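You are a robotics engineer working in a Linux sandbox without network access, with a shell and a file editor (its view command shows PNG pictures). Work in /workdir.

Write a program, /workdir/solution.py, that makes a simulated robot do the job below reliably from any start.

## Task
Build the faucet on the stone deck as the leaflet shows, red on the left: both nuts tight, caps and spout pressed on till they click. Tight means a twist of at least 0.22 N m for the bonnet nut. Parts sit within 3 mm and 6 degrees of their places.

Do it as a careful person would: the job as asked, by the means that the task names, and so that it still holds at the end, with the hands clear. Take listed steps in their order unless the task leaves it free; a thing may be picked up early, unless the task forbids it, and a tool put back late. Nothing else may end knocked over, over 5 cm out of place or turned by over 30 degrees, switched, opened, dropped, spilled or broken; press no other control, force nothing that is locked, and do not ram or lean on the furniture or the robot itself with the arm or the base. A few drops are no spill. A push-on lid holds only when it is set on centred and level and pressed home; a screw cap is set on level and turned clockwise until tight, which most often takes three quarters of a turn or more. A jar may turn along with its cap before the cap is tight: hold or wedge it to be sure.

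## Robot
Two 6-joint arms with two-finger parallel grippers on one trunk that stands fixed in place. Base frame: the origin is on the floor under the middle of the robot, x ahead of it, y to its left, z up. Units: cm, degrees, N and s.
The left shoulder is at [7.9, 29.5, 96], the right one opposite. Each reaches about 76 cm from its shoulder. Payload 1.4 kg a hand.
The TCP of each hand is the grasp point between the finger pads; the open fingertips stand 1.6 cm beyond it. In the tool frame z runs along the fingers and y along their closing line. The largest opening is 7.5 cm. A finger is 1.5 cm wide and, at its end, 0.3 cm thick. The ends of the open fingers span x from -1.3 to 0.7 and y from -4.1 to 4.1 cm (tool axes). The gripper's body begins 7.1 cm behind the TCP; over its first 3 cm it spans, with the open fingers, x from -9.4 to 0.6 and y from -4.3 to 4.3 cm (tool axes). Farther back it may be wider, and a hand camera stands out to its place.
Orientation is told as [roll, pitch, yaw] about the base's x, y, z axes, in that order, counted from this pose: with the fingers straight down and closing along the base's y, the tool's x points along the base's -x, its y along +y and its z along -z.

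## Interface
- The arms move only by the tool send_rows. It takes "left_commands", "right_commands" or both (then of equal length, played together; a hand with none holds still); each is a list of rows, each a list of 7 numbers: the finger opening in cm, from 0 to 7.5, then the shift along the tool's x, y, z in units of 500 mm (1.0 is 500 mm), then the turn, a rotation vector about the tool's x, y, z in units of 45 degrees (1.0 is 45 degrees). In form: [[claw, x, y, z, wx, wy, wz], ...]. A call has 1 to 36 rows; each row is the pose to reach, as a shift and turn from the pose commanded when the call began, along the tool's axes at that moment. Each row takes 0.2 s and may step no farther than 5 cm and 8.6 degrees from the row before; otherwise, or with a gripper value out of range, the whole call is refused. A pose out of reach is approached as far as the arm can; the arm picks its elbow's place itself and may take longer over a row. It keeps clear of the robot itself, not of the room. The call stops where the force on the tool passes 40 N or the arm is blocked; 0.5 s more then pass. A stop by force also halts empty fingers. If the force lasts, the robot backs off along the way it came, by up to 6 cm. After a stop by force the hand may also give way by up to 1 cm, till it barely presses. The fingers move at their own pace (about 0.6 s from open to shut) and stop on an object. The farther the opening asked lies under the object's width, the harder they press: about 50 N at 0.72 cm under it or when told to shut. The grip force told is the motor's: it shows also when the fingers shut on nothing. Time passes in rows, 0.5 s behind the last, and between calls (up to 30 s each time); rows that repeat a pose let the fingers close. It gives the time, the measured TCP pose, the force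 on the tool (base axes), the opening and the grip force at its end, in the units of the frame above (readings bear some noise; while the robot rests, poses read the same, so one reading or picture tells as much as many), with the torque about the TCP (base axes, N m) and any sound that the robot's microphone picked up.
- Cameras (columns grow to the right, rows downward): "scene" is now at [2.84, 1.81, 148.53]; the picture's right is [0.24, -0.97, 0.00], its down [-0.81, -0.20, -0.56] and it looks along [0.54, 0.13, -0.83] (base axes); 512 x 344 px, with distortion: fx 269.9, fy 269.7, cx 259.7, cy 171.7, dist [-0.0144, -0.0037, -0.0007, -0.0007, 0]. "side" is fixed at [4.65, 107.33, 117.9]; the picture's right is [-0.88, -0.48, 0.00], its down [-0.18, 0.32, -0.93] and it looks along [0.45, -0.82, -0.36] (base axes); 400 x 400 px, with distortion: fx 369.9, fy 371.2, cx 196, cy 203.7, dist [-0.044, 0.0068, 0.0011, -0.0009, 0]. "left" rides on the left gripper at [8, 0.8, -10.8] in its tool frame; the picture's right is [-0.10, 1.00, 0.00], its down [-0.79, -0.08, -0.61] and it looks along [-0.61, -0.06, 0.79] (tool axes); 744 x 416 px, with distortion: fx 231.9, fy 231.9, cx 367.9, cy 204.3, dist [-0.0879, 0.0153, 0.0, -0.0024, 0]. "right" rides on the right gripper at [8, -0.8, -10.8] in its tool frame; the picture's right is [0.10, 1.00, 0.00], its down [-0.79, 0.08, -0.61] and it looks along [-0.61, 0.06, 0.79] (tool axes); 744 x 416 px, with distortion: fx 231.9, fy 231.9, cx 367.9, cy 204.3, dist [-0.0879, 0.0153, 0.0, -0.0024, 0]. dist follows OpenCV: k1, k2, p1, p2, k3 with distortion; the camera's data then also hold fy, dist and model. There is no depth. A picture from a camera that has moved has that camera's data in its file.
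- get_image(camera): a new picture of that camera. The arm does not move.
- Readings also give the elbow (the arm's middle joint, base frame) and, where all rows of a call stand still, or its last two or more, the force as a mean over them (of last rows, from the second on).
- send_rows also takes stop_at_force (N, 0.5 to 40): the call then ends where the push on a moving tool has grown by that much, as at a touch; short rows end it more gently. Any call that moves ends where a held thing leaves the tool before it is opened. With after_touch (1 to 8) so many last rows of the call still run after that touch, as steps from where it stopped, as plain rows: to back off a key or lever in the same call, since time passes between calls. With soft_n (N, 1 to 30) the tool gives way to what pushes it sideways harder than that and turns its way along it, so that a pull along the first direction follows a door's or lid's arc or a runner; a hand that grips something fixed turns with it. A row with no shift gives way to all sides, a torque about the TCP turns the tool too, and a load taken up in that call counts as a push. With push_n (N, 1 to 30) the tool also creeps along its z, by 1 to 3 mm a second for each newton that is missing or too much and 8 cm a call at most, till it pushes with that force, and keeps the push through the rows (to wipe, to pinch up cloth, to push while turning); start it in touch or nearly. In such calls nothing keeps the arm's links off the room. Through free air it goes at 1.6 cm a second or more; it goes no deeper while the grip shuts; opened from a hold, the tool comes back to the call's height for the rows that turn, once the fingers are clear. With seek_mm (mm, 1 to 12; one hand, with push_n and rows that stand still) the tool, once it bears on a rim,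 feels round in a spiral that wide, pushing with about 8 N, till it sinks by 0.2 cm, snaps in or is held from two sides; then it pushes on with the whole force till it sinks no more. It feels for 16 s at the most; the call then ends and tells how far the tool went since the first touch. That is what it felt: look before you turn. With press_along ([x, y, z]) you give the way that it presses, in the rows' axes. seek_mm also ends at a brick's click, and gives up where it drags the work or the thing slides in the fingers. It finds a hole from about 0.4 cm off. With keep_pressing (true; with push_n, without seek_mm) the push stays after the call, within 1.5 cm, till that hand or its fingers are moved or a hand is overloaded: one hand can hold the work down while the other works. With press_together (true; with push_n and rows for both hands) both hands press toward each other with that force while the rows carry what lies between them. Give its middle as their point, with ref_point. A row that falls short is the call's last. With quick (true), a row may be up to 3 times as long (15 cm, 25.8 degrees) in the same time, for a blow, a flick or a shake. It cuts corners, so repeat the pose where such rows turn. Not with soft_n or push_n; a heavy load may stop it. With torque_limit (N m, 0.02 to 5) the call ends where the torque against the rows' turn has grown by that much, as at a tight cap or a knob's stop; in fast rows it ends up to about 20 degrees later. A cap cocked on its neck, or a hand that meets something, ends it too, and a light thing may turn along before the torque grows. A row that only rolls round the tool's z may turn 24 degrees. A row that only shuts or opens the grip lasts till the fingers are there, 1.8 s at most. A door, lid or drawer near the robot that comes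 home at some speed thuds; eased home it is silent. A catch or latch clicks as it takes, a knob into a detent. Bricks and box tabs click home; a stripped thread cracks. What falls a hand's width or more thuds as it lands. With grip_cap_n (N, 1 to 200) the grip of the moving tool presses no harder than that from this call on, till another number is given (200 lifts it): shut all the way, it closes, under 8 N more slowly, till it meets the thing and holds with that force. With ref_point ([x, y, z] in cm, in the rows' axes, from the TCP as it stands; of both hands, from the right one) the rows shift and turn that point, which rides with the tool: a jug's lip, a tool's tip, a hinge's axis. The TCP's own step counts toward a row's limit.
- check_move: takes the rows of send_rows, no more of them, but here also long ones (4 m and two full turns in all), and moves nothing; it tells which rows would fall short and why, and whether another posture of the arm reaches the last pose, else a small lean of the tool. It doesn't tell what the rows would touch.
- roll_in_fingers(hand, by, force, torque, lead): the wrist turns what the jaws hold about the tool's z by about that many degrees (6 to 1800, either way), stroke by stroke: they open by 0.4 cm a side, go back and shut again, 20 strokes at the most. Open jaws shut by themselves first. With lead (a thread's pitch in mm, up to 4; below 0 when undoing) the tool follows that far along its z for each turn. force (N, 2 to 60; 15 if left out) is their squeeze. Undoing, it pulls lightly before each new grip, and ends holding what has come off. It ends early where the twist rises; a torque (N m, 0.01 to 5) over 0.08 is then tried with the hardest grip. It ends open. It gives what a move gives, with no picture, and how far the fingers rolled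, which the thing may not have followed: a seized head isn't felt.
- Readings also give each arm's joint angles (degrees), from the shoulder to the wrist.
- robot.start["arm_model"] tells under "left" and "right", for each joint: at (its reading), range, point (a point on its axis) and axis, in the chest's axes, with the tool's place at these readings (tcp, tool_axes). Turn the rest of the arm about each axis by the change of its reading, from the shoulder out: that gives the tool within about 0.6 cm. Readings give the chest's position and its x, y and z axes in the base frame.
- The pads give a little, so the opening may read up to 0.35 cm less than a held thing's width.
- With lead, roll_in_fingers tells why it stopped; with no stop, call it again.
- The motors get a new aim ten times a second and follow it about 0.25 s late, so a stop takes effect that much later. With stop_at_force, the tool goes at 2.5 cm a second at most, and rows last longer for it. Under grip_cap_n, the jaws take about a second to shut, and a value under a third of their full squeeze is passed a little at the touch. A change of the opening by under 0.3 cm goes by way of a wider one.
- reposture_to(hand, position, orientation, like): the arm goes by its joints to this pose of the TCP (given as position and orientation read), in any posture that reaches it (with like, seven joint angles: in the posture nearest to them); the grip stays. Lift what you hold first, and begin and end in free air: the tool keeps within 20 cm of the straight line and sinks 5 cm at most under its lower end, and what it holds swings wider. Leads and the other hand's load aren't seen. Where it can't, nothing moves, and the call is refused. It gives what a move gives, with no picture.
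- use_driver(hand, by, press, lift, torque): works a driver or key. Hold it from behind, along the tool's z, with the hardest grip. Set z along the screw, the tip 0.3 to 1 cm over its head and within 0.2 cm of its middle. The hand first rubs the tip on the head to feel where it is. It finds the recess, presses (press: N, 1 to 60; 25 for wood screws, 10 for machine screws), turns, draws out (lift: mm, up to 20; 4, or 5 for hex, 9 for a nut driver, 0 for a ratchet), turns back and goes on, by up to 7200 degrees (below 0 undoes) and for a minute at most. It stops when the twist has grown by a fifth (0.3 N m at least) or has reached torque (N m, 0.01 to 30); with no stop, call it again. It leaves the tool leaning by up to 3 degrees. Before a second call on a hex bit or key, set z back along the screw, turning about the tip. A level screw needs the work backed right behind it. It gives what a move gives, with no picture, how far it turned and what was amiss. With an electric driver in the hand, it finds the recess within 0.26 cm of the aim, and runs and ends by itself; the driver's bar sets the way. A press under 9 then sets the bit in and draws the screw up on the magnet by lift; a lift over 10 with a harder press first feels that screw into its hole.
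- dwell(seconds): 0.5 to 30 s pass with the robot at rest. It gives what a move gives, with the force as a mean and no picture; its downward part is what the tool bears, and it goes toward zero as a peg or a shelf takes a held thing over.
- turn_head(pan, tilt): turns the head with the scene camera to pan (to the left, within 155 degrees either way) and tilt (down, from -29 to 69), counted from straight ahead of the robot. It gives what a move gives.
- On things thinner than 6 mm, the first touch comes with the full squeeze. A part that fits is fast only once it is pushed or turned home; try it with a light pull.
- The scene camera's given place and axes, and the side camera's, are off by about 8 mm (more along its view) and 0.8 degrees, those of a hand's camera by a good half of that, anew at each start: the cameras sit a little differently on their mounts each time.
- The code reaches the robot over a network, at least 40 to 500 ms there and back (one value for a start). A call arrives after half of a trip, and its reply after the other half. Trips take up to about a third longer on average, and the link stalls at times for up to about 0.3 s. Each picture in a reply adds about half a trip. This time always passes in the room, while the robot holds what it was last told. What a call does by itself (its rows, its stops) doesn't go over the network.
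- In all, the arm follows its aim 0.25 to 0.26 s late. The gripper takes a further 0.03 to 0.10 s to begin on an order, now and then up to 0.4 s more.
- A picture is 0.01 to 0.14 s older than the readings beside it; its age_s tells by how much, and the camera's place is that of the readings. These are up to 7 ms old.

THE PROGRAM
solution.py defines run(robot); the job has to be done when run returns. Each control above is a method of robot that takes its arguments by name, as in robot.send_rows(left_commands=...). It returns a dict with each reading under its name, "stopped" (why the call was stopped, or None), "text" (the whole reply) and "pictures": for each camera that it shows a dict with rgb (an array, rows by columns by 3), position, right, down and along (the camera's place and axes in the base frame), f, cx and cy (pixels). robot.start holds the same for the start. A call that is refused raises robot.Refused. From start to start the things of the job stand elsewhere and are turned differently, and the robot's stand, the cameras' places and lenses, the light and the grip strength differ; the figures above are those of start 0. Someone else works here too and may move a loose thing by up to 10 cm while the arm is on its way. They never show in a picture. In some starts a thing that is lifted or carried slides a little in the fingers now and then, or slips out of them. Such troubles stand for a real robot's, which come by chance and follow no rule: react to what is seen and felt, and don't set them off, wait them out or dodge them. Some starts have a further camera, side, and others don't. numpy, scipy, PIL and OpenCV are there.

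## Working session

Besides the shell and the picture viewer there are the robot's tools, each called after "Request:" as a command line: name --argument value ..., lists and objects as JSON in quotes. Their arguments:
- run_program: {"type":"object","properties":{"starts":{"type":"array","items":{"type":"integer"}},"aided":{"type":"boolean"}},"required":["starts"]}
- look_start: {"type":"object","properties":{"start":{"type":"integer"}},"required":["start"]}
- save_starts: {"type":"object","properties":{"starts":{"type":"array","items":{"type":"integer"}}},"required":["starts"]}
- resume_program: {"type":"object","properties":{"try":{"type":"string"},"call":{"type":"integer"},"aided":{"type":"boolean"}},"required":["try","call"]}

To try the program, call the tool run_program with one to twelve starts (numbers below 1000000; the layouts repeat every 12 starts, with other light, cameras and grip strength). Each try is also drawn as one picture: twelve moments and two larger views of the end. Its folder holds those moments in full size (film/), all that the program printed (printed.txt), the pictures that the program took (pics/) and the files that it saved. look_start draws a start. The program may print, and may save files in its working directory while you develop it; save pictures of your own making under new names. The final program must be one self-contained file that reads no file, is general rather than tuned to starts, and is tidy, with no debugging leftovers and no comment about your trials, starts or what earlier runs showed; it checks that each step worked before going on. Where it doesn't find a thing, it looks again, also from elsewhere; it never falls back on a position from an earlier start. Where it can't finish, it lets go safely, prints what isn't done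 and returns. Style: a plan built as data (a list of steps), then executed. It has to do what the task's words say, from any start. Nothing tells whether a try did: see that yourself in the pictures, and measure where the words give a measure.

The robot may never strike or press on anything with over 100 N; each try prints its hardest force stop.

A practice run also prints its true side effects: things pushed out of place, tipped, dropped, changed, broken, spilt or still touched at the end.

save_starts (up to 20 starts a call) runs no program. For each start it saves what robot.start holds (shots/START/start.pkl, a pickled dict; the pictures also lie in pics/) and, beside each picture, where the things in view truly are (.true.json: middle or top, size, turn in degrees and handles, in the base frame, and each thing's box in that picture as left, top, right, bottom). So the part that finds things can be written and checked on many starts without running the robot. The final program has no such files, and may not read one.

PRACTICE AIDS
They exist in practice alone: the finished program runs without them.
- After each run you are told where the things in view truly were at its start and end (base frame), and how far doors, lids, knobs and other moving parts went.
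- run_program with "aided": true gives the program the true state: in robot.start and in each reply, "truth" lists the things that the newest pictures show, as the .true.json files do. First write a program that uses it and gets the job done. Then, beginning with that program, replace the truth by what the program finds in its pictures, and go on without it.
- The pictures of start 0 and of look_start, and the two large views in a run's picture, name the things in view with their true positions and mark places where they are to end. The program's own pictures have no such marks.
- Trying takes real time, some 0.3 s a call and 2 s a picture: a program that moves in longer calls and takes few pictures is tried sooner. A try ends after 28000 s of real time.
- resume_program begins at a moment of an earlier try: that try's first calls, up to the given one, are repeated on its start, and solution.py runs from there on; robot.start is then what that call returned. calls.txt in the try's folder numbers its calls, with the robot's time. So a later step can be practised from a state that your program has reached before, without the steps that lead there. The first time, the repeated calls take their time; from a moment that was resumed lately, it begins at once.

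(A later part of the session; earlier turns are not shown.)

View /workdir/v/c8.png

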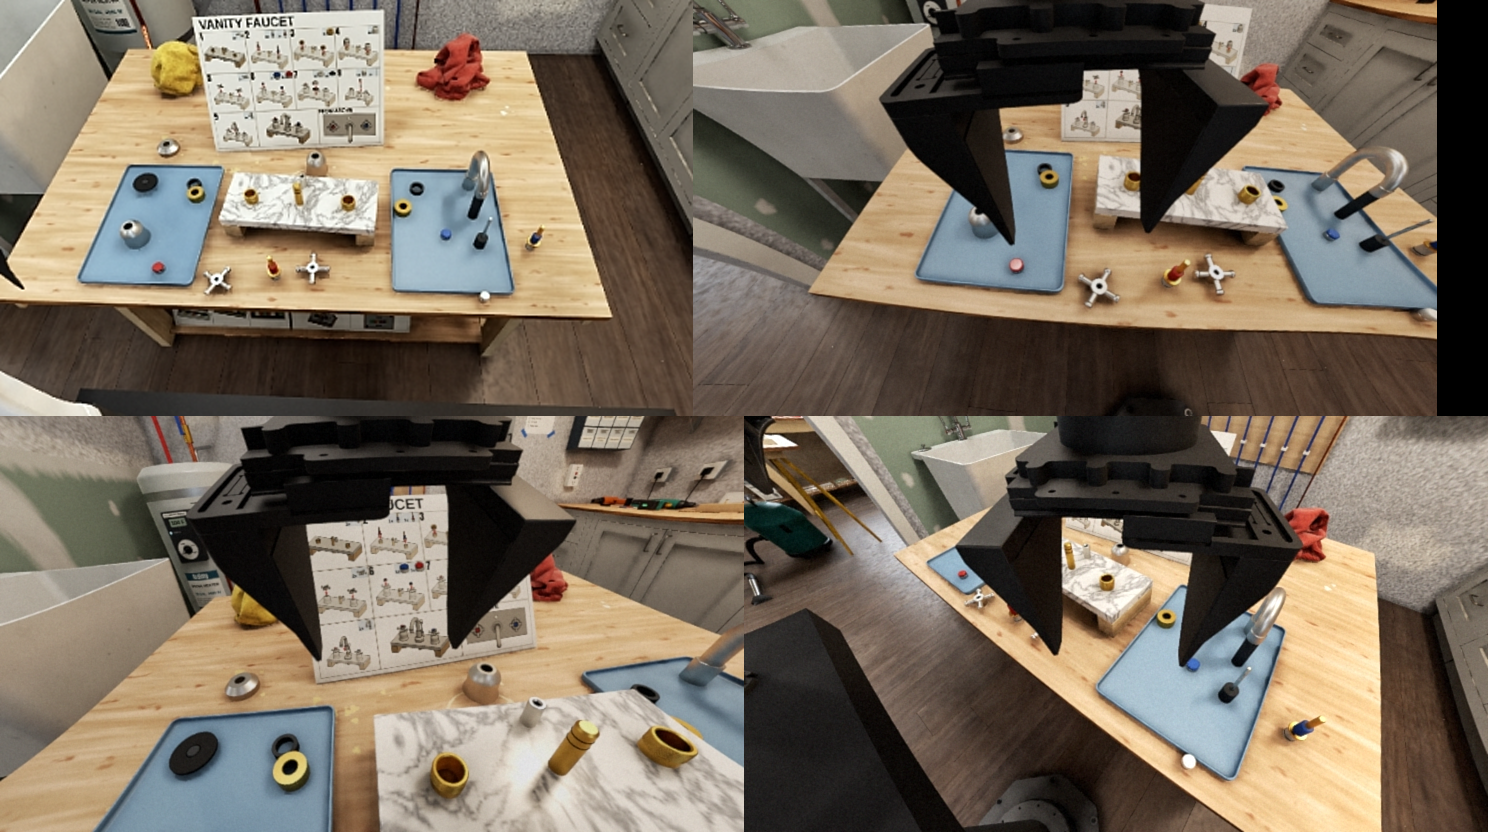

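```bash
cd /workdir && wc -l src/*.py dev/*.py && cat src/10_geometry.py src/20_shapes.py
```

```text
   100 src/10_geometry.py
   159 src/20_shapes.py
    69 src/30_things.py
   215 src/40_vision.py
    62 src/50_kinematics.py
    77 src/60_belief.py
   115 src/70_arm.py
    14 dev/a1.py
    10 dev/a2.py
     9 dev/a3.py
    18 dev/a4.py
    15 dev/a5.py
    37 dev/a6.py
     8 dev/a7.py
    20 dev/a8.py
    16 dev/a9.py
    35 dev/b1.py
    14 dev/b10.py
     9 dev/b11.py
    12 dev/b2.py
     9 dev/b3.py
    17 dev/b4.py
    12 dev/b5.py
    57 dev/b6.py
    12 dev/b7.py
    13 dev/b8.py
    16 dev/b9.py
    84 dev/base.py
     9 dev/c1.py
     6 dev/c2.py
    19 dev/c3.py
    19 dev/c4.py
    15 dev/c5.py
    16 dev/c6.py
    12 dev/c7.py
     5 dev/c8.py
    46 dev/cal.py
    28 dev/data.py
    12 dev/f1.py
    76 dev/fit.py
    29 dev/lib.py
   132 dev/vis.py
    41 dev/x1.py
    26 dev/x2.py
    33 dev/x3.py
    22 dev/x4.py
    80 dev/x5.py
    31 dev/x6.py
   210 dev/xrig.py
  2101 total
import itertools
import math
from dataclasses import dataclass, field, replace
from functools import cached_property

import cv2
import numpy as np
from scipy.spatial import ConvexHull
from scipy.spatial.transform import Rotation

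cv2.setNumThreads(1)

# ----------------------------------------------------------------------------------------------
# Geometry. Lengths are in cm, angles in degrees, poses are 4 x 4 matrices.
# ----------------------------------------------------------------------------------------------

X, Y, Z = np.eye(3)


def norm(v):
    return np.linalg.norm(v, axis=-1)


def unit(v):
    v = np.asarray(v, float)
    return v / np.maximum(norm(v), 1e-9)[..., None]


def wrap(angle, period=360.0):
    return (angle + period / 2) % period - period / 2


def angle_between(a, b):
    return math.degrees(math.acos(np.clip(unit(a) @ unit(b), -1, 1)))


def heading(v):
    return math.degrees(math.atan2(v[1], v[0]))


def turn(vector):
    return Rotation.from_rotvec(np.array(vector, float), degrees=True).as_matrix()


def turn_of(R):
    return Rotation.from_matrix(R).as_rotvec(degrees=True)


def turn_onto(a, b):
    """The smallest rotation that takes direction a to direction b."""
    return turn(unit(np.cross(a, b)) * angle_between(a, b))


def frame(p=(0, 0, 0), R=np.eye(3)):
    T = np.eye(4)
    T[:3, :3], T[:3, 3] = R, p
    return T


def upright(p, yaw=0.0):
    return frame(p, turn(Z * yaw))


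def inverse(T):
    return frame(-T[:3, :3].T @ T[:3, 3], T[:3, :3].T)


def apply(T, points):
    return np.asarray(points, float) @ T[:3, :3].T + T[:3, 3]


def shifted(T, shift):
    return frame(T[:3, 3] + shift, T[:3, :3])


def swung(T, R, pivot):
    return frame(pivot + R @ (T[:3, 3] - pivot), R @ T[:3, :3])


def nudged(T, step, pivot):
    """T turned by step[3:] about the pivot and shifted by step[:3]."""
    return shifted(swung(T, turn(step[3:]), pivot), step[:3])


def step_between(A, B, pivot):
    """The step that nudges A into B."""
    D = B @ inverse(A)
    return np.r_[apply(D, pivot) - pivot, turn_of(D[:3, :3])]


def step_jacobian(arms):
    """How points at these offsets from the pivot move with a step: n x 3 x 6."""
    spin = np.radians(np.cross(np.eye(3), arms[:, None])).transpose(0, 2, 1)
    return np.concatenate([np.broadcast_to(np.eye(3), spin.shape), spin], axis=2)


def spread(shift, tilt, R=np.eye(3)):
    """Covariance of a step from its standard deviations along the axes R."""
    axes = np.kron(np.eye(2), R)
    return axes @ np.diag(np.r_[np.broadcast_to(shift, 3), np.broadcast_to(tilt, 3)] ** 2) @ axes.T


# ----------------------------------------------------------------------------------------------
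# Shapes: cones and convex blocks, for finding things in pictures and for keeping clear of them.
# ----------------------------------------------------------------------------------------------

@dataclass
class Cone:
    """A cut cone from a to b. rims names the circles that show as edges: foot, head."""
    a: np.ndarray
    b: np.ndarray
    ra: float
    rb: float
    paint: str = ""
    rims: str = "fh"
    bore: float = 0.0

    def moved(self, T):
        return replace(self, a=apply(T, self.a), b=apply(T, self.b))

    def facing(self, eye):
        """The axis, the direction across it toward the eye, and the one across both."""
        axis = unit(self.b - self.a)
        to_eye = eye - self.a
        front = unit(to_eye - axis * (to_eye @ axis) + 1e-6 * np.roll(axis, 1))
        return axis, front, np.cross(axis, front)

    def edges(self, eye, gap):
        """Points about gap apart on the rims and the outline, with the edges' directions."""
        axis, front, side = self.facing(eye)
        out = []
        for centre, radius, shown in ((self.a, self.ra, "f" in self.rims), (self.b, self.rb, "h" in self.rims),
                                      (self.b, self.bore, self.bore > 0)):
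            if shown:
                phi = np.linspace(0, 2 * np.pi, 2 * max(3, round(np.pi * radius / gap)), endpoint=False)[:, None]
                out.append(np.c_[centre + radius * (np.cos(phi) * front + np.sin(phi) * side),
                                 np.cos(phi) * side - np.sin(phi) * front])
        length = norm(self.b - self.a)
        slope = (self.rb - self.ra) / length
        c = (self.ra + slope * ((eye - self.a) @ axis)) / max((eye - self.a) @ front, 1e-6)
        n = round(length / gap)
        if abs(c) < 0.98 and n:
            t = (np.arange(n)[:, None] + 0.5) / n * length
            for sign in (-1, 1):
                radial = c * front + sign * math.sqrt(1 - c * c) * side
                along = axis + slope * radial
                out.append(np.c_[self.a + self.ra * radial + t * along, np.tile(unit(along), (n, 1))])
        return np.vstack(out) if out else np.zeros((0, 6))

    def patches(self, eye):
        """Points on the painted surfaces that face the eye, by paint."""
        axis, front, side = self.facing(eye)

        def ring(centre, radius, phi):
            return centre + radius * (np.cos(phi)[:, None] * front + np.sin(phi)[:, None] * side)

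        around = np.linspace(0, 2 * np.pi, 6, endpoint=False)
        out = []
        if self.paint:
            for t in (0.3, 0.7):
                out.append((self.paint, ring(self.a + t * (self.b - self.a), self.ra + t * (self.rb - self.ra),
                                             np.array([-0.6, 0.0, 0.6]))))
            out.append((self.paint, ring(self.b, (self.rb + self.bore) / 2, around)))
        if self.bore and (eye - self.b) @ axis > 0.2 * norm(eye - self.b):
            out.append(("dark", ring(self.b, self.bore * 0.4, around)))
        return out


class Block:
    """The convex hull of some corners. lines are the pairs of corners that show as edges."""

    def __init__(self, corners, lines=()):
        self.corners, self.lines = np.array(corners, float), lines

    @cached_property
    def planes(self):
        return np.unique(ConvexHull(self.corners).equations.round(5), axis=0)

    def moved(self, T):
        block = Block(apply(T, self.corners), self.lines)
        normals = self.planes[:, :3] @ T[:3, :3].T
        block.planes = np.c_[normals, self.planes[:, 3] - normals @ T[:3, 3]]
        return block

    def edges(self, eye, gap):
        out = [np.zeros((0, 6))]
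        for i, j in self.lines:
            a, along = self.corners[i], self.corners[j] - self.corners[i]
            n = max(1, round(norm(along) / gap / 3))
            out.append(np.c_[a + (np.arange(n)[:, None] + 0.5) / n * along, np.tile(unit(along), (n, 1))])
        return np.vstack(out)

    def patches(self, eye):
        return []


class Shape:
    def __init__(self, pieces=()):
        self.pieces = list(pieces)

    def __add__(self, other):
        return Shape(self.pieces + other.pieces)

    def moved(self, T):
        return Shape(piece.moved(T) for piece in self.pieces)

    @cached_property
    def cones(self):
        rows = np.array([[*c.a, *c.b, c.ra, c.rb] for c in self.pieces if isinstance(c, Cone)]).reshape(-1, 8)
        length = norm(rows[:, 3:6] - rows[:, :3])
        return rows[:, :3], unit(rows[:, 3:6] - rows[:, :3]), length, rows[:, 6], (rows[:, 7] - rows[:, 6]) / length

    @cached_property
    def blocks(self):
        return [piece.planes for piece in self.pieces if isinstance(piece, Block)]

    def distance(self, points):
        """Roughly how far each point lies outside the shape."""
        foot, axis, length, radius, slope = self.cones
        h = points @ axis.T - (foot * axis).sum(1)
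        r2 = (points ** 2).sum(-1)[..., None] - 2 * points @ foot.T + (foot ** 2).sum(1) - h * h
        across = np.sqrt(np.maximum(r2, 0)) - radius - slope * np.clip(h, 0, length)
        along = np.maximum(-h, h - length)
        gap = np.where((across > 0) & (along > 0), np.hypot(across, along), np.maximum(across, along))
        gap = gap.min(-1, initial=99.0)
        for planes in self.blocks:
            gap = np.minimum(gap, (points @ planes[:, :3].T + planes[:, 3]).max(-1))
        return gap

    def hides(self, points, eye, skin=0.015):
        """Which of the points the shape hides from the eye."""
        ray = eye - points
        foot, axis, length, radius, slope = self.cones
        start = points[:, None] - foot
        h, dh = (start * axis).sum(-1), ray @ axis.T + 1e-9
        ends = np.sort([(skin - h) / dh, (length - skin - h) / dh], axis=0)
        t0, t1 = np.maximum(ends[0], 0), np.minimum(ends[1], 1)
        r, dr = radius - skin + slope * h, slope * dh
        a = (ray ** 2).sum(-1)[:, None] - dh * dh - dr * dr
        b = (start * ray[:, None]).sum(-1) - h * dh - r * dr
        c = (start ** 2).sum(-1) - h * h - r * r
        t = np.stack([t0, t1, np.clip(-b / np.maximum(a, 1e-9), t0, t1)])
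        hidden = (((a * t * t + 2 * b * t + c).min(0) < 0) & (t0 < t1)).any(1)
        for planes in self.blocks:
            rate = ray @ planes[:, :3].T + 1e-9
            t = -(points @ planes[:, :3].T + planes[:, 3] + skin) / rate
            hidden |= np.where(rate < 0, t, 0).max(1, initial=0) < np.where(rate > 0, t, 1).min(1, initial=1)
        return hidden


def lathe(*rows):
    """A turned part from rows of (from z, to z, radius there, radius here, paint, rims, bore)."""
    return Shape(Cone(Z * z0, Z * z1, *rest) for z0, z1, *rest in rows)


def box(lo, hi, shown=False):
    corners = list(itertools.product(*zip(lo, hi)))
    lines = [(i, i | bit) for i in range(8) for bit in (1, 2, 4) if shown and not i & bit]
    return Shape([Block(corners, lines)])
```

```bash
cd /workdir && cat src/30_things.py src/40_vision.py
```

```text
# ----------------------------------------------------------------------------------------------
# The things of the job. Each stands on its own origin with its axis along z.
# The deck's x runs to its back, its y to its left as seen from the front.
# ----------------------------------------------------------------------------------------------

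BENCH_Z = 74.0
SLAB_TOP = 6.6
POSTS = {"hot": (-1.0, 10.2), "cold": (-1.0, -10.2), "shank": (-1.0, 0.0), "guide": (3.8, 0.0)}


def on_post(post, height):
    return frame((*POSTS[post], SLAB_TOP + height))


VALVE = lathe((0, 2.1, 1.4, 1.4, "brass", "fh", 1.0))
SLAB = box((-6.45, -15.95, SLAB_TOP - 1.9), (6.45, 15.95, SLAB_TOP - 0.05), shown=True)
DECK = (SLAB + box((-6, 11.5, 0), (6, 15.5, 4.6)) + box((-6, -15.5, 0), (6, -11.5, 4.6))
        + VALVE.moved(on_post("hot", 0)) + VALVE.moved(on_post("cold", 0))
        + lathe((0, 5.55, 0.8, 0.8, "brass", "f"), (5.55, 5.8, 0.8, 0.55, "", "h")).moved(on_post("shank", 0))
        + lathe((0, 3.1, 0.83, 0.83, "", "fh")).moved(on_post("guide", 0)))


# A finger's sections in the tool frame: z, its back in x, its inner and outer face in y.
FINGER_SECTIONS = [(1.35, -0.48, 0.0, 0.24), (0.05, -1.62, 0.0, 0.47), (-1.05, -2.34, 0.0, 0.66),
                   (-4.65, -5.95, 0.31, 2.14), (-7.1, -8.8, 0.31, 2.6)]


def fingers(gap):
    corners = np.array([[(0.66, outer, z), (back, inner, z), (0.66, inner, z), (back, (inner + outer) / 2, z)]
                        for z, back, inner, outer in FINGER_SECTIONS]).reshape(-1, 3)
    end = np.r_[corners[:12], [(x, y, 1.6) for x in (-0.2, 0.35) for y in (0, 0.2)]]
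    parts = (end, [(0, 2), (0, 4), (1, 5), (4, 8), (5, 9)]), (corners[8:16], [(0, 4), (1, 5)]), (corners[12:], [])
    return Shape(Block((points + (0, gap / 2, 0)) * (1, side, 1), lines) for side in (1, -1) for points, lines in parts)


def tube(path, radius):
    return Shape(Cone(np.array(a, float), np.array(b, float), radius, radius, rims="") for a, b in zip(path, path[1:]))


def cartridge(colour):
    return lathe((0, 2.1, 0.97, 0.97, "white", "f"), (2.1, 2.35, 1.3, 1.3, "", "fh"),
                 (2.35, 4.87, 0.8, 0.8, colour, "fh"), (4.87, 7.8, 0.43, 0.43, "brass", "h"))


def index_cap(colour):
    return lathe((0, 0.9, 1.0, 1.0, "", "f"), (0.9, 1.5, 1.1, 1.1, colour, "fh"))


def cross_handle():
    shape = lathe((0, 1.9, 1.1, 1.1, "", "f"), (1.9, 2.2, 1.25, 1.25, "", "fh", 0.45))
    arm = Shape([Cone(np.array([1.1, 0, 1.5]), np.array([2.4, 0, 1.5]), 0.45, 0.45, rims=""),
                 Cone(np.array([2.4, 0, 1.5]), np.array([3.4, 0, 1.5]), 0.69, 0.69, rims="h")])
    for yaw in (0, 90, 180, 270):
        shape += arm.moved(upright((0, 0, 0), yaw))
    return shape


NUT = lathe((0, 1.8, 1.8, 1.8, "brass", "fh", 0.84))
TALL_BASE = lathe((0, 0.8, 2.7, 2.35, "", "f"), (0.8, 3.3, 2.35, 2.3, "", "h"), (3.3, 4.7, 2.3, 1.35, "", "h", 0.88))
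GASKET = lathe((0, 0.5, 2.65, 2.65, "dark", "fh", 0.85))
LOW_BASE = lathe((0, 1.1, 2.55, 2.55, "", "fh"), (1.1, 2.1, 2.55, 1.65, "", "h", 0.83))
ROD = lathe((0, 9.5, 0.3, 0.3, "", "h"))
ROD_CAP = lathe((0, 0.86, 0.73, 0.73, "", "f"), (0.86, 2.2, 0.9, 0.9, "white", "fh"))
CROSS_HANDLE = cross_handle()
SPOUT = (lathe((0, 3.7, 1.4, 1.4, "", "fh"))
         + tube([(0, 0, 3.7)] + [(4.25 * (math.cos(a) - 1), 0, 8.75 + 4.25 * math.sin(a)) for a in np.linspace(0, np.pi, 11)], 1.0)
         + lathe((7.2, 8.7, 1.08, 1.08, "", "fh")).moved(frame((-8.5, 0, 0))))


# ----------------------------------------------------------------------------------------------
# Vision: shapes are matched to pictures by their edges and their paints.
# ----------------------------------------------------------------------------------------------

def ramp(value, none, full):
    return np.clip((value - none) / (full - none), 0, 1)


def sample(image, uv, how=cv2.INTER_LINEAR):
    return cv2.remap(image, uv.astype(np.float32), None, how, borderMode=cv2.BORDER_REPLICATE)


class View:
    """A picture with its camera."""
    BINS = 8

    def __init__(self, picture):
        u, _, vt = np.linalg.svd(np.array([picture["right"], picture["down"], picture["along"]], float).T)
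        self.pose = frame(picture["position"], u @ vt)
        self.focal = np.array([picture["f"], picture.get("fy", picture["f"])], float)
        self.centre = np.array([picture["cx"], picture["cy"]], float)
        self.lens = np.array(picture.get("dist", np.zeros(5)), float)
        rgb = np.asarray(picture["rgb"], np.float32)
        self.rgb = rgb * np.float32(235 / max(np.percentile(rgb[::4, ::4, 0], 90), 100))
        self.size = np.array(rgb.shape[1::-1])
        self.maps = {}

    @property
    def eye(self):
        return self.pose[:3, 3]

    def project(self, points):
        local = (points - self.eye) @ self.pose[:3, :3]
        flat = local[..., :2] / np.maximum(local[..., 2], 0.35 * norm(local) + 1e-9)[..., None]
        x, y = flat[..., 0], flat[..., 1]
        k1, k2, p1, p2, k3 = self.lens
        r2 = x * x + y * y
        gain = 1 + r2 * (k1 + r2 * (k2 + r2 * k3))
        bent = np.stack([x * gain + 2 * p1 * x * y + p2 * (r2 + 2 * x * x),
                         y * gain + 2 * p2 * x * y + p1 * (r2 + 2 * y * y)], axis=-1)
        return bent * self.focal + self.centre

    def jacobian(self, points):
        """Pixels per cm of each point's shift: n x 2 x 3."""
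        return (self.project(points[:, None] + 0.01 * np.eye(3)) - self.project(points)[:, None]).transpose(0, 2, 1) * 100

    def ray(self, uv):
        K = np.array([[self.focal[0], 0, self.centre[0]], [0, self.focal[1], self.centre[1]], [0, 0, 1]])
        flat = cv2.undistortPointsIter(np.array(uv, float).reshape(1, 1, 2), K, self.lens, None, None, (3, 40, 1e-6))
        return self.pose[:3, :3] @ unit(np.r_[flat.ravel(), 1])

    def shows(self, points, margin=3):
        uv = self.project(points)
        return ((uv > margin) & (uv < self.size - 1 - margin)).all(-1)

    @cached_property
    def signal(self):
        """Brightness and two colour differences, scaled so that edges of each count alike."""
        level = np.sqrt(np.maximum(self.rgb, 0) + 20) * 22
        return level @ np.float32([[0.33, 1.0, 0.45], [0.34, -1.0, 0.45], [0.33, 0.0, -0.9]])

    @cached_property
    def tensor(self):
        smooth = cv2.GaussianBlur(self.signal, (0, 0), 0.6)
        gx, gy = (cv2.Sobel(smooth, cv2.CV_32F, *order, scale=0.125) for order in ((1, 0), (0, 1)))
        xx, xy, yy = (cv2.transform(a * b, np.ones((1, 3))) for a, b in ((gx, gx), (gx, gy), (gy, gy)))
        strength = np.sqrt(xx + yy)
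        scale = 1 / np.maximum(strength, 1e-3) / (strength + 2.5 + 0.6 * cv2.blur(strength, (9, 9)))
        return (xx - yy) * scale, 2 * xy * scale

    def map(self, name):
        """How well each pixel shows a paint (by name) or an edge across a direction (by number)."""
        if name not in self.maps:
            if isinstance(name, str):
                r, g, b = cv2.split(cv2.GaussianBlur(self.rgb, (0, 0), 0.6) + np.float32(8))
                self.maps[name] = PAINTS[name](r, g, b).astype(np.float32)
            else:
                phi = 2 * math.pi * name / self.BINS
                aligned = np.maximum(self.tensor[0] * math.cos(phi) + self.tensor[1] * math.sin(phi), 0)
                self.maps[name] = aligned * aligned / np.maximum(cv2.magnitude(*self.tensor), 1e-3)
        return self.maps[name]


PAINTS = {
    "dark": lambda r, g, b: ramp(np.maximum(np.maximum(r, g), b), 130, 60),
    "red": lambda r, g, b: ramp(r / g, 1.6, 2.3),
    "blue": lambda r, g, b: ramp(b / np.maximum(r, g), 1.15, 1.5),
    "brass": lambda r, g, b: ramp(b / g, 0.7, 0.5) * ramp(r / g, 1.9, 1.6),
    "white": lambda r, g, b: ramp(np.minimum(b, r), 130, 190),
}


class Sketch:
    """What a view would show of a shape: edge points and painted points, less those hidden."""

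    def __init__(self, view, shape, others=Shape(), gap_px=3.0):
        eye, solid = view.eye, shape + others
        edges, painted = [], {}
        for piece in shape.pieces:
            middle = piece.a if isinstance(piece, Cone) else piece.corners.mean(0)
            edges.append(piece.edges(eye, gap_px * norm(middle - eye) / view.focal[0]))
            for paint, points in piece.patches(eye):
                painted.setdefault(paint, []).append(points)
        edges = np.vstack(edges)
        own = edges[~shape.hides(edges[:, :3], eye)]
        edges = own[view.shows(own[:, :3]) & ~others.hides(own[:, :3], eye)]
        self.share = len(edges) / max(len(own), 1)
        self.points, self.directions = edges[:, :3], edges[:, 3:]
        self.painted = {}
        for paint, points in painted.items():
            points = np.vstack(points)
            points = points[view.shows(points) & ~solid.hides(points, eye)]
            if len(points) >= 3:
                self.painted[paint] = points

    def trace(self, view, move):
        """The edge points after the move: in space, in the picture, and their normals there."""
        points = apply(move, self.points)
        uv = view.project(points)
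        along = unit(view.project(apply(move, self.points + 0.02 * self.directions)) - uv)
        return points, uv, along[:, ::-1] * (1, -1)

    def scores(self, view, move, reach):
        """How well the sketch matches when it is moved and then slid by up to reach pixels."""
        _, uv, normals = self.trace(view, move)
        bins = np.round(np.arctan2(normals[:, 1], normals[:, 0]) / np.pi * view.BINS).astype(int) % view.BINS
        groups = [(int(k), uv[bins == k], 1 / len(uv)) for k in np.unique(bins)]
        for paint, points in self.painted.items():
            weight = 0.35 / len(self.painted)
            groups.append((paint, view.project(apply(move, points)), weight / len(points)))
            if paint != "dark":
                hull = cv2.convexHull(uv.astype(np.float32))[:, 0]
                groups.append((paint, hull + 2.5 * unit(hull - hull.mean(0)), -weight / len(hull)))
        side = 2 * np.asarray(reach, int) + 1
        total = np.zeros(side[::-1], np.float32)
        for name, spots, weight in groups:
            corners = np.round(spots).astype(int) - reach
            lo, hi = corners.min(0), corners.max(0) + side
            window = view.map(name)[np.ix_(np.arange(lo[1], hi[1]).clip(0, view.size[1] - 1),
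                                           np.arange(lo[0], hi[0]).clip(0, view.size[0] - 1))]
            windows = np.lib.stride_tricks.sliding_window_view(window, side[::-1])
            total += weight * windows[corners[:, 1] - lo[1], corners[:, 0] - lo[0]].sum(0)
        return total


@dataclass
class Match:
    pose: np.ndarray
    score: float = 0.0
    spread: np.ndarray = None
    share: float = 0.0


def edge_offsets(view, uv, normals, reach):
    """For each point: how far along its normal the nearest clear edge lies, and how clear it is."""
    steps = np.arange(-reach - 1, reach + 1.01, 0.5)
    line = uv[:, None] + steps[:, None] * normals[:, None]
    along = normals[:, None, ::-1] * (1, -1)
    colours = sum(sample(view.signal, line + k * along, cv2.INTER_CUBIC) for k in (-1, 0, 1)) / 3
    slope, steps = norm(colours[:, 2:] - colours[:, :-2]), steps[1:-1]
    left, here, right = slope[:, :-2], slope[:, 1:-1], slope[:, 2:]
    merit = (here >= left) * (here > right) * np.sqrt(here) * np.exp(-(steps[1:-1] / reach) ** 2)
    at = np.arange(len(uv)), merit.argmax(1)
    fine = 0.25 * (left[at] - right[at]) / np.minimum(left[at] - 2 * here[at] + right[at], -1e-6)
    return steps[1:-1][at[1]] + fine.clip(-0.3, 0.3), (merit[at] > 0) * ramp(here[at], 2.0, 14.0)


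def refine(view, sketch, start, guess, doubt, pivot, reaches):
    """Pull the sketch (drawn at the pose start) onto the picture's edges, held back by the guess."""
    pose, sure = start, np.linalg.inv(doubt)
    for reach in reaches:
        points, uv, normals = sketch.trace(view, pose @ inverse(start))
        offsets, clear = edge_offsets(view, uv, normals, reach)
        J = np.einsum("ni,nij,njk->nk", normals, view.jacobian(points), step_jacobian(points - pivot))
        strayed, step = step_between(guess, pose, pivot), np.zeros(6)
        for _ in range(3):
            weight = clear / (1 + ((offsets - J @ step) / (0.3 * reach)) ** 2) * min(1.0, 60 / len(uv)) / 0.5 ** 2
            H = J.T @ (J * weight[:, None]) + sure
            step = np.linalg.solve(H, J.T @ (weight * offsets) - sure @ strayed)
        pose = nudged(pose, step, pivot)
    return pose, np.linalg.inv(H)


def locate(view, shape, guess, doubt, pivot, others=Shape(), tries=16):
    """Find a shape near its guessed pose. doubt is the covariance of the guess about the pivot."""
    sketch = Sketch(view, shape.moved(guess), others, 4.0)
    if len(sketch.points) < 10:
        return Match(guess, 0.0, doubt)
    J = (view.jacobian(sketch.points) @ step_jacobian(sketch.points - pivot)).mean(0)
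    seen = J @ doubt @ J.T + np.eye(2)
    gain, sure = doubt @ J.T @ np.linalg.inv(seen), np.linalg.inv(doubt)
    reach = np.clip(3 * np.sqrt(np.diag(seen)), 3, 70).astype(int)
    slides = np.stack(np.meshgrid(*(np.arange(-r, r + 1) for r in reach)), axis=-1)
    cost = 0.008 * (slides @ np.linalg.inv(seen) * slides).sum(-1)
    draws = np.random.default_rng(0).standard_normal((tries, 6)) @ np.linalg.cholesky(doubt).T
    draws[0] = 0
    found = []
    for step in draws - draws @ (gain @ J).T:
        scores = cv2.GaussianBlur(sketch.scores(view, nudged(np.eye(4), step, pivot), reach), (0, 0), 0.8) - cost
        found.append((scores.max(), step + gain @ slides.reshape(-1, 2)[scores.argmax()]))
    matches = []
    for _, step in sorted(found, key=lambda item: -item[0])[:3]:
        start = nudged(guess, step, pivot)
        for reaches, gap in (((5, 3.5, 2.5), 4.0), ((2, 1.5, 1.5), 2.5)):
            sketch = Sketch(view, shape.moved(start), others, gap)
            if len(sketch.points) < 10:
                break
            drawn, (start, cov) = start, refine(view, sketch, start, guess, doubt, pivot, reaches)
        else:
            strayed = step_between(guess, start, pivot)
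            score = sketch.scores(view, start @ inverse(drawn), np.zeros(2, int)).item()
            matches.append(Match(start, score - 0.002 * strayed @ sure @ strayed, cov, sketch.share))
    return max(matches, key=lambda match: match.score, default=Match(guess, 0.0, doubt))
```

```bash
cd /workdir && cat src/50_kinematics.py src/60_belief.py src/70_arm.py
```

```text
# ----------------------------------------------------------------------------------------------
# The arms' build: six joints from the shoulder to the wrist.
# ----------------------------------------------------------------------------------------------

SIDES = ("left", "right")
MIRROR = {"left": -1.0, "right": 1.0}
SHOULDER = {"left": np.array([6.0, 30.0, 96.0]), "right": np.array([6.0, -30.0, 96.0])}
SHOULDER_ARM, UPPER_ARM, FOREARM, WRIST, ELBOW_KINK = 2.0, 26.4, 25.225, 7.4, 13.755
WRIST_IN_TOOL = np.array([-4.4, 0.0, -16.63])
JOINT_RANGE = np.array([[-148, 173], [-88, 118], [ELBOW_KINK, 175], [-88, 88], [2, 178], [-118, 118]])
FINGERS_DOWN = np.diag([-1.0, 1.0, -1.0])
FINGERTIP, PAD = np.array([0.7, 0.0, 1.6]), np.array([0.0, 0.0, 0.7])
CAMERA_MOUNT = {side: upright((0, 0, 0), -5.6 * MIRROR[side]) @ frame((8.06, 0, -10.78), turn(Y * -37.73) @ turn(Z * 90))
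                for side in SIDES}


def leaning(yaw, lean):
    """The tool's axes with the fingers closing level and leaning from straight down toward yaw."""
    return turn(Z * yaw) @ turn(Y * -lean) @ FINGERS_DOWN


def forward(side, q):
    """The tool's pose, and a point and the axis of each joint."""
    mirror = MIRROR[side]
    swing, lift, elbow, pitch, splay, roll = np.radians(q)
    out = np.array([math.cos(mirror * swing), math.sin(mirror * swing), 0.0])
    across = np.array([-out[1], out[0], 0.0])
    slopes = lift + np.array([0, elbow - math.radians(ELBOW_KINK), elbow + pitch, elbow + pitch + math.pi / 2])
    upper, fore, wrist, under = np.outer(np.sin(slopes), out) + np.outer(np.cos(slopes), Z)
    points = np.cumsum([SHOULDER[side], SHOULDER_ARM * out, UPPER_ARM * upper, FOREARM * fore, WRIST * wrist, 0 * Z], axis=0)
    z = wrist * math.sin(splay) + across * mirror * math.cos(splay)
    x = under * math.cos(roll) + np.cross(z, under) * mirror * math.sin(roll)
    R = np.c_[x, np.cross(z, x), z]
    return frame(points[-1] - R @ WRIST_IN_TOOL, R), points, np.array([mirror * Z, across, across, across, mirror * under, mirror * z])


def solve(side, pose):
    """The joint angles for a pose, and the reach that is left over there."""
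    mirror, x, z = MIRROR[side], pose[:3, 0], pose[:3, 2]
    centre = apply(pose, WRIST_IN_TOOL) - SHOULDER[side]
    out = unit(centre * (1, 1, 0))
    slope = math.atan2(z @ out, z[2]) % (2 * math.pi)
    ahead, up = centre @ out - SHOULDER_ARM - WRIST * math.sin(slope), centre[2] - WRIST * math.cos(slope)
    span = math.hypot(ahead, up)
    bend = math.acos(np.clip((span ** 2 - UPPER_ARM ** 2 - FOREARM ** 2) / (2 * UPPER_ARM * FOREARM), -1, 1))
    lift = math.atan2(ahead, up) - math.atan2(FOREARM * math.sin(bend), UPPER_ARM + FOREARM * math.cos(bend))
    elbow = bend + math.radians(ELBOW_KINK)
    under = out * math.cos(slope) - Z * math.sin(slope)
    q = (mirror * math.atan2(out[1], out[0]), lift, elbow, slope - lift - elbow,
         math.acos(np.clip(mirror * (z[1] * out[0] - z[0] * out[1]), -1, 1)),
         mirror * math.atan2(np.cross(under, x) @ z, under @ x))
    return np.degrees(q), UPPER_ARM + FOREARM - span


def gravity_load(points, axes):
    """Roughly the torque of the arm's own weight on each joint, as a share of the most it bears."""
    masses = np.array([(points[1] + points[2]) / 2, (points[2] + points[3]) / 2, points[3], points[4]])
    weights = np.array([1.0, 1.0, 0.5, 1.0]) * (np.arange(6)[:, None] <= np.array([1, 2, 3, 5]))
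    torques = np.einsum("jm,jmi,ji->j", weights, np.cross(masses - points[:, None], -Z), axes)
    return torques / np.array([1, 120, 60, 10, 10, 10])


# ----------------------------------------------------------------------------------------------
# Belief: one Kalman filter over the arms' errors, the cameras' mounts and the poses of things.
# ----------------------------------------------------------------------------------------------

def carry(T):
    """Turns a step about the origin of the frame T into one about the origin that T is given from."""
    R = T[:3, :3]
    return np.block([[R, np.radians(np.cross(T[:3, 3], R.T).T)], [np.zeros((3, 3)), R]])


@dataclass
class Estimate:
    """A pose, and its step about the origin for an error in each unknown."""
    pose: np.ndarray
    sway: np.ndarray

    def __matmul__(self, other):
        if isinstance(other, Estimate):
            return Estimate(self.pose @ other.pose, self.sway + carry(self.pose) @ other.sway)
        return Estimate(self.pose @ other, self.sway)

    def inverse(self):
        back = inverse(self.pose)
        return Estimate(back, -carry(back) @ self.sway)

    def about(self, pivot):
        return carry(frame(-pivot)) @ self.sway


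class Belief:
    """Each name stands for six unknowns: a pose, or one number for each joint."""

    def __init__(self, names):
        self.slots = {name: slice(6 * i, 6 * i + 6) for i, name in enumerate(names)}
        self.mean, self.cov = np.zeros(6 * len(names)), np.zeros((6 * len(names),) * 2)
        self.poses = {}

    def pick(self, name):
        return np.eye(len(self.mean))[self.slots[name]]

    def fixed(self, pose):
        return Estimate(pose, np.zeros((6, len(self.mean))))

    def frame(self, name):
        return Estimate(self.poses[name], carry(frame(self.poses[name][:3, 3])) @ self.pick(name))

    def doubt(self, estimate, pivot):
        return estimate.about(pivot) @ self.cov @ estimate.about(pivot).T

    def blur(self, name, noise):
        self.cov[self.slots[name], self.slots[name]] += noise

    def fade(self, name, keep, sigma):
        """Forget part of what is known of these unknowns."""
        slot = self.slots[name]
        self.mean[slot] *= keep
        self.cov[slot] *= keep
        self.cov[:, slot] *= keep
        self.blur(name, np.diag((1 - keep ** 2) * sigma ** 2 * np.ones(6)))

    def assign(self, name, estimate, noise):
        change = np.eye(len(self.mean))
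        change[self.slots[name]] = estimate.about(estimate.pose[:3, 3])
        self.poses[name], self.cov = estimate.pose, change @ self.cov @ change.T
        self.blur(name, noise)

    def learn(self, H, before, step, after):
        """A measurement moved H by step, and narrowed its covariance from before to after."""
        gain = self.cov @ H.T @ np.linalg.inv(before)
        self.cov = self.cov - gain @ (before - after) @ gain.T
        self.cov = (self.cov + self.cov.T) / 2
        change = gain @ step
        self.mean += change
        for name, pose in self.poses.items():
            self.poses[name] = nudged(pose, change[self.slots[name]], pose[:3, 3])


# ----------------------------------------------------------------------------------------------
# An arm. Poses handed to it are true poses: it takes out what is known of its own errors.
# ----------------------------------------------------------------------------------------------

SLACK = 0.1  # what a move adds to a joint's error
FULLY_OPEN = 7.5


class Arm:
    UNKNOWNS = ("offset", "flex", "slack", "mount")

    def __init__(self, robot, belief, side):
        self.robot, self.belief, self.side = robot, belief, side
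        self.q = np.zeros(6)
        self.take(robot.start)
        self.aim, self.aim_lost, self.claw = self.read, False, min(self.gap, FULLY_OPEN)
        belief.fade((side, "offset"), 0.0, 1.3)
        belief.fade((side, "flex"), 0.0, 0.8)
        belief.assign((side, "mount"), belief.fixed(CAMERA_MOUNT[side]), spread(0.42, 0.33))

    def take(self, reply):
        side = self.side
        axes = Rotation.from_euler("xyz", reply[side + "_orientation"], degrees=True).as_matrix() @ FINGERS_DOWN
        self.moved_to(frame(reply[side + "_position"], axes))
        self.gap = reply[side + "_finger_gap"]
        self.force, self.torque = np.array(reply[side + "_ft_force"]), np.array(reply[side + "_ft_torque"])

    def moved_to(self, read):
        before, self.read, self.q = self.q, read, solve(self.side, read)[0]
        self.belief.fade((self.side, "slack"), math.exp(-norm(self.q - before) / 15), SLACK)

    def errors(self, q):
        """How the joints' errors at this posture follow from the unknowns."""
        offset, flex, slack = (self.belief.pick((self.side, name)) for name in self.UNKNOWNS[:3])
        return offset + gravity_load(*forward(self.side, q)[1:])[:, None] * flex + slack

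    def hand(self):
        errors = self.errors(self.q)
        pose, points, axes = forward(self.side, self.q + errors @ self.belief.mean)
        return Estimate(pose, np.c_[np.radians(np.cross(points, axes)), axes].T @ errors)

    def camera(self):
        return self.hand() @ self.belief.frame((self.side, "mount"))

    def joints_for(self, pose):
        q = solve(self.side, pose)[0]
        return q - self.errors(q) @ self.belief.mean

    def play(self, aims, **options):
        """Send poses, as the motors count them, as rows."""
        for first in range(0, len(aims), 36):
            batch = aims[first:first + 36]
            steps = [inverse(self.aim) @ aim for aim in batch]
            rows = [[float(v) for v in (self.claw, *step[:3, 3] / 50, *turn_of(step[:3, :3]) / 45)] for step in steps]
            reply = self.robot.send_rows(**{self.side + "_commands": rows}, **options)
            self.take(reply)
            cut_short = "now the measured one" in reply["text"]
            self.aim = self.read if cut_short or self.aim_lost and "push_n" not in options and self.moves(rows) else batch[-1]
            if cut_short:
                self.aim_lost = False
                break
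            if "push_n" in options:
                self.aim, self.aim_lost = shifted(batch[-1], self.read[:3, 3] - batch[-1][:3, 3]), True
            elif self.moves(rows):
                self.aim_lost = False
        return reply

    @staticmethod
    def moves(rows):
        return norm(np.array(rows[-1][1:4])) * 50 > 1.5

    def follow(self, postures, pace=4.5, **options):
        """Pass through joint postures, easing off and in, at up to pace cm a row."""
        aims = [self.aim] + [forward(self.side, q)[0] for q in postures]
        steps = np.array([step_between(a, b, a[:3, 3]) for a, b in zip(aims, aims[1:])])
        marks = np.r_[0, np.cumsum(np.maximum(norm(steps[:, :3]) / pace, norm(steps[:, 3:]) / 8) + 1e-6)]
        count = math.ceil(marks[-1] + min(marks[-1], 2))
        speeds = np.minimum(np.minimum(np.arange(count), np.arange(count)[::-1]) / 3 + 1 / 3, 1)
        rows = []
        for mark in np.cumsum(speeds) / speeds.sum() * marks[-1]:
            i = min(np.searchsorted(marks, mark), len(steps)) - 1
            rows.append(nudged(aims[i], steps[i] * (mark - marks[i]) / (marks[i + 1] - marks[i]), aims[i][:3, 3]))
        return self.play(rows, **options)

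    def glide(self, goal, pace=2.5, **options):
        """Move in a straight line."""
        start = self.hand().pose
        step = step_between(start, goal, start[:3, 3])
        count = math.ceil(max(norm(step[:3]) / 3, norm(step[3:]) / 8) + 1e-6)
        line = [nudged(start, step * k / count, start[:3, 3]) for k in range(1, count + 1)]
        return self.follow([self.joints_for(pose) for pose in line], pace, **options)

    def nudge(self, shift, spin=(0, 0, 0), pivot=None, rows=1, rest=0, **options):
        """Move on from the present aim, so that the joints' trailing is kept as it is."""
        hand = self.hand().pose
        moved = [nudged(hand, np.r_[shift, spin] * min(k / rows, 1), hand[:3, 3] if pivot is None else pivot)
                 for k in range(1, rows + rest + 1)]
        q_aim = solve(self.side, self.aim)[0] - self.joints_for(hand)
        return self.play([forward(self.side, q_aim + self.joints_for(pose))[0] for pose in moved], **options)

    def grip(self, claw, rows=1, **options):
        self.claw = claw
        return self.play([self.aim] * rows, **options)

    def press(self, force, rows, **options):
        down = [float(v) for v in -self.hand().pose[2, :3]]
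        return self.play([self.aim] * rows, push_n=force, press_along=down, **options)

    def look(self):
        """A picture from the hand. Its camera's place is the newest reading of the hand's."""
        view = View(self.robot.get_image(camera=self.side)["pictures"][self.side])
        self.moved_to(view.pose @ inverse(CAMERA_MOUNT[self.side]))
        return view
```

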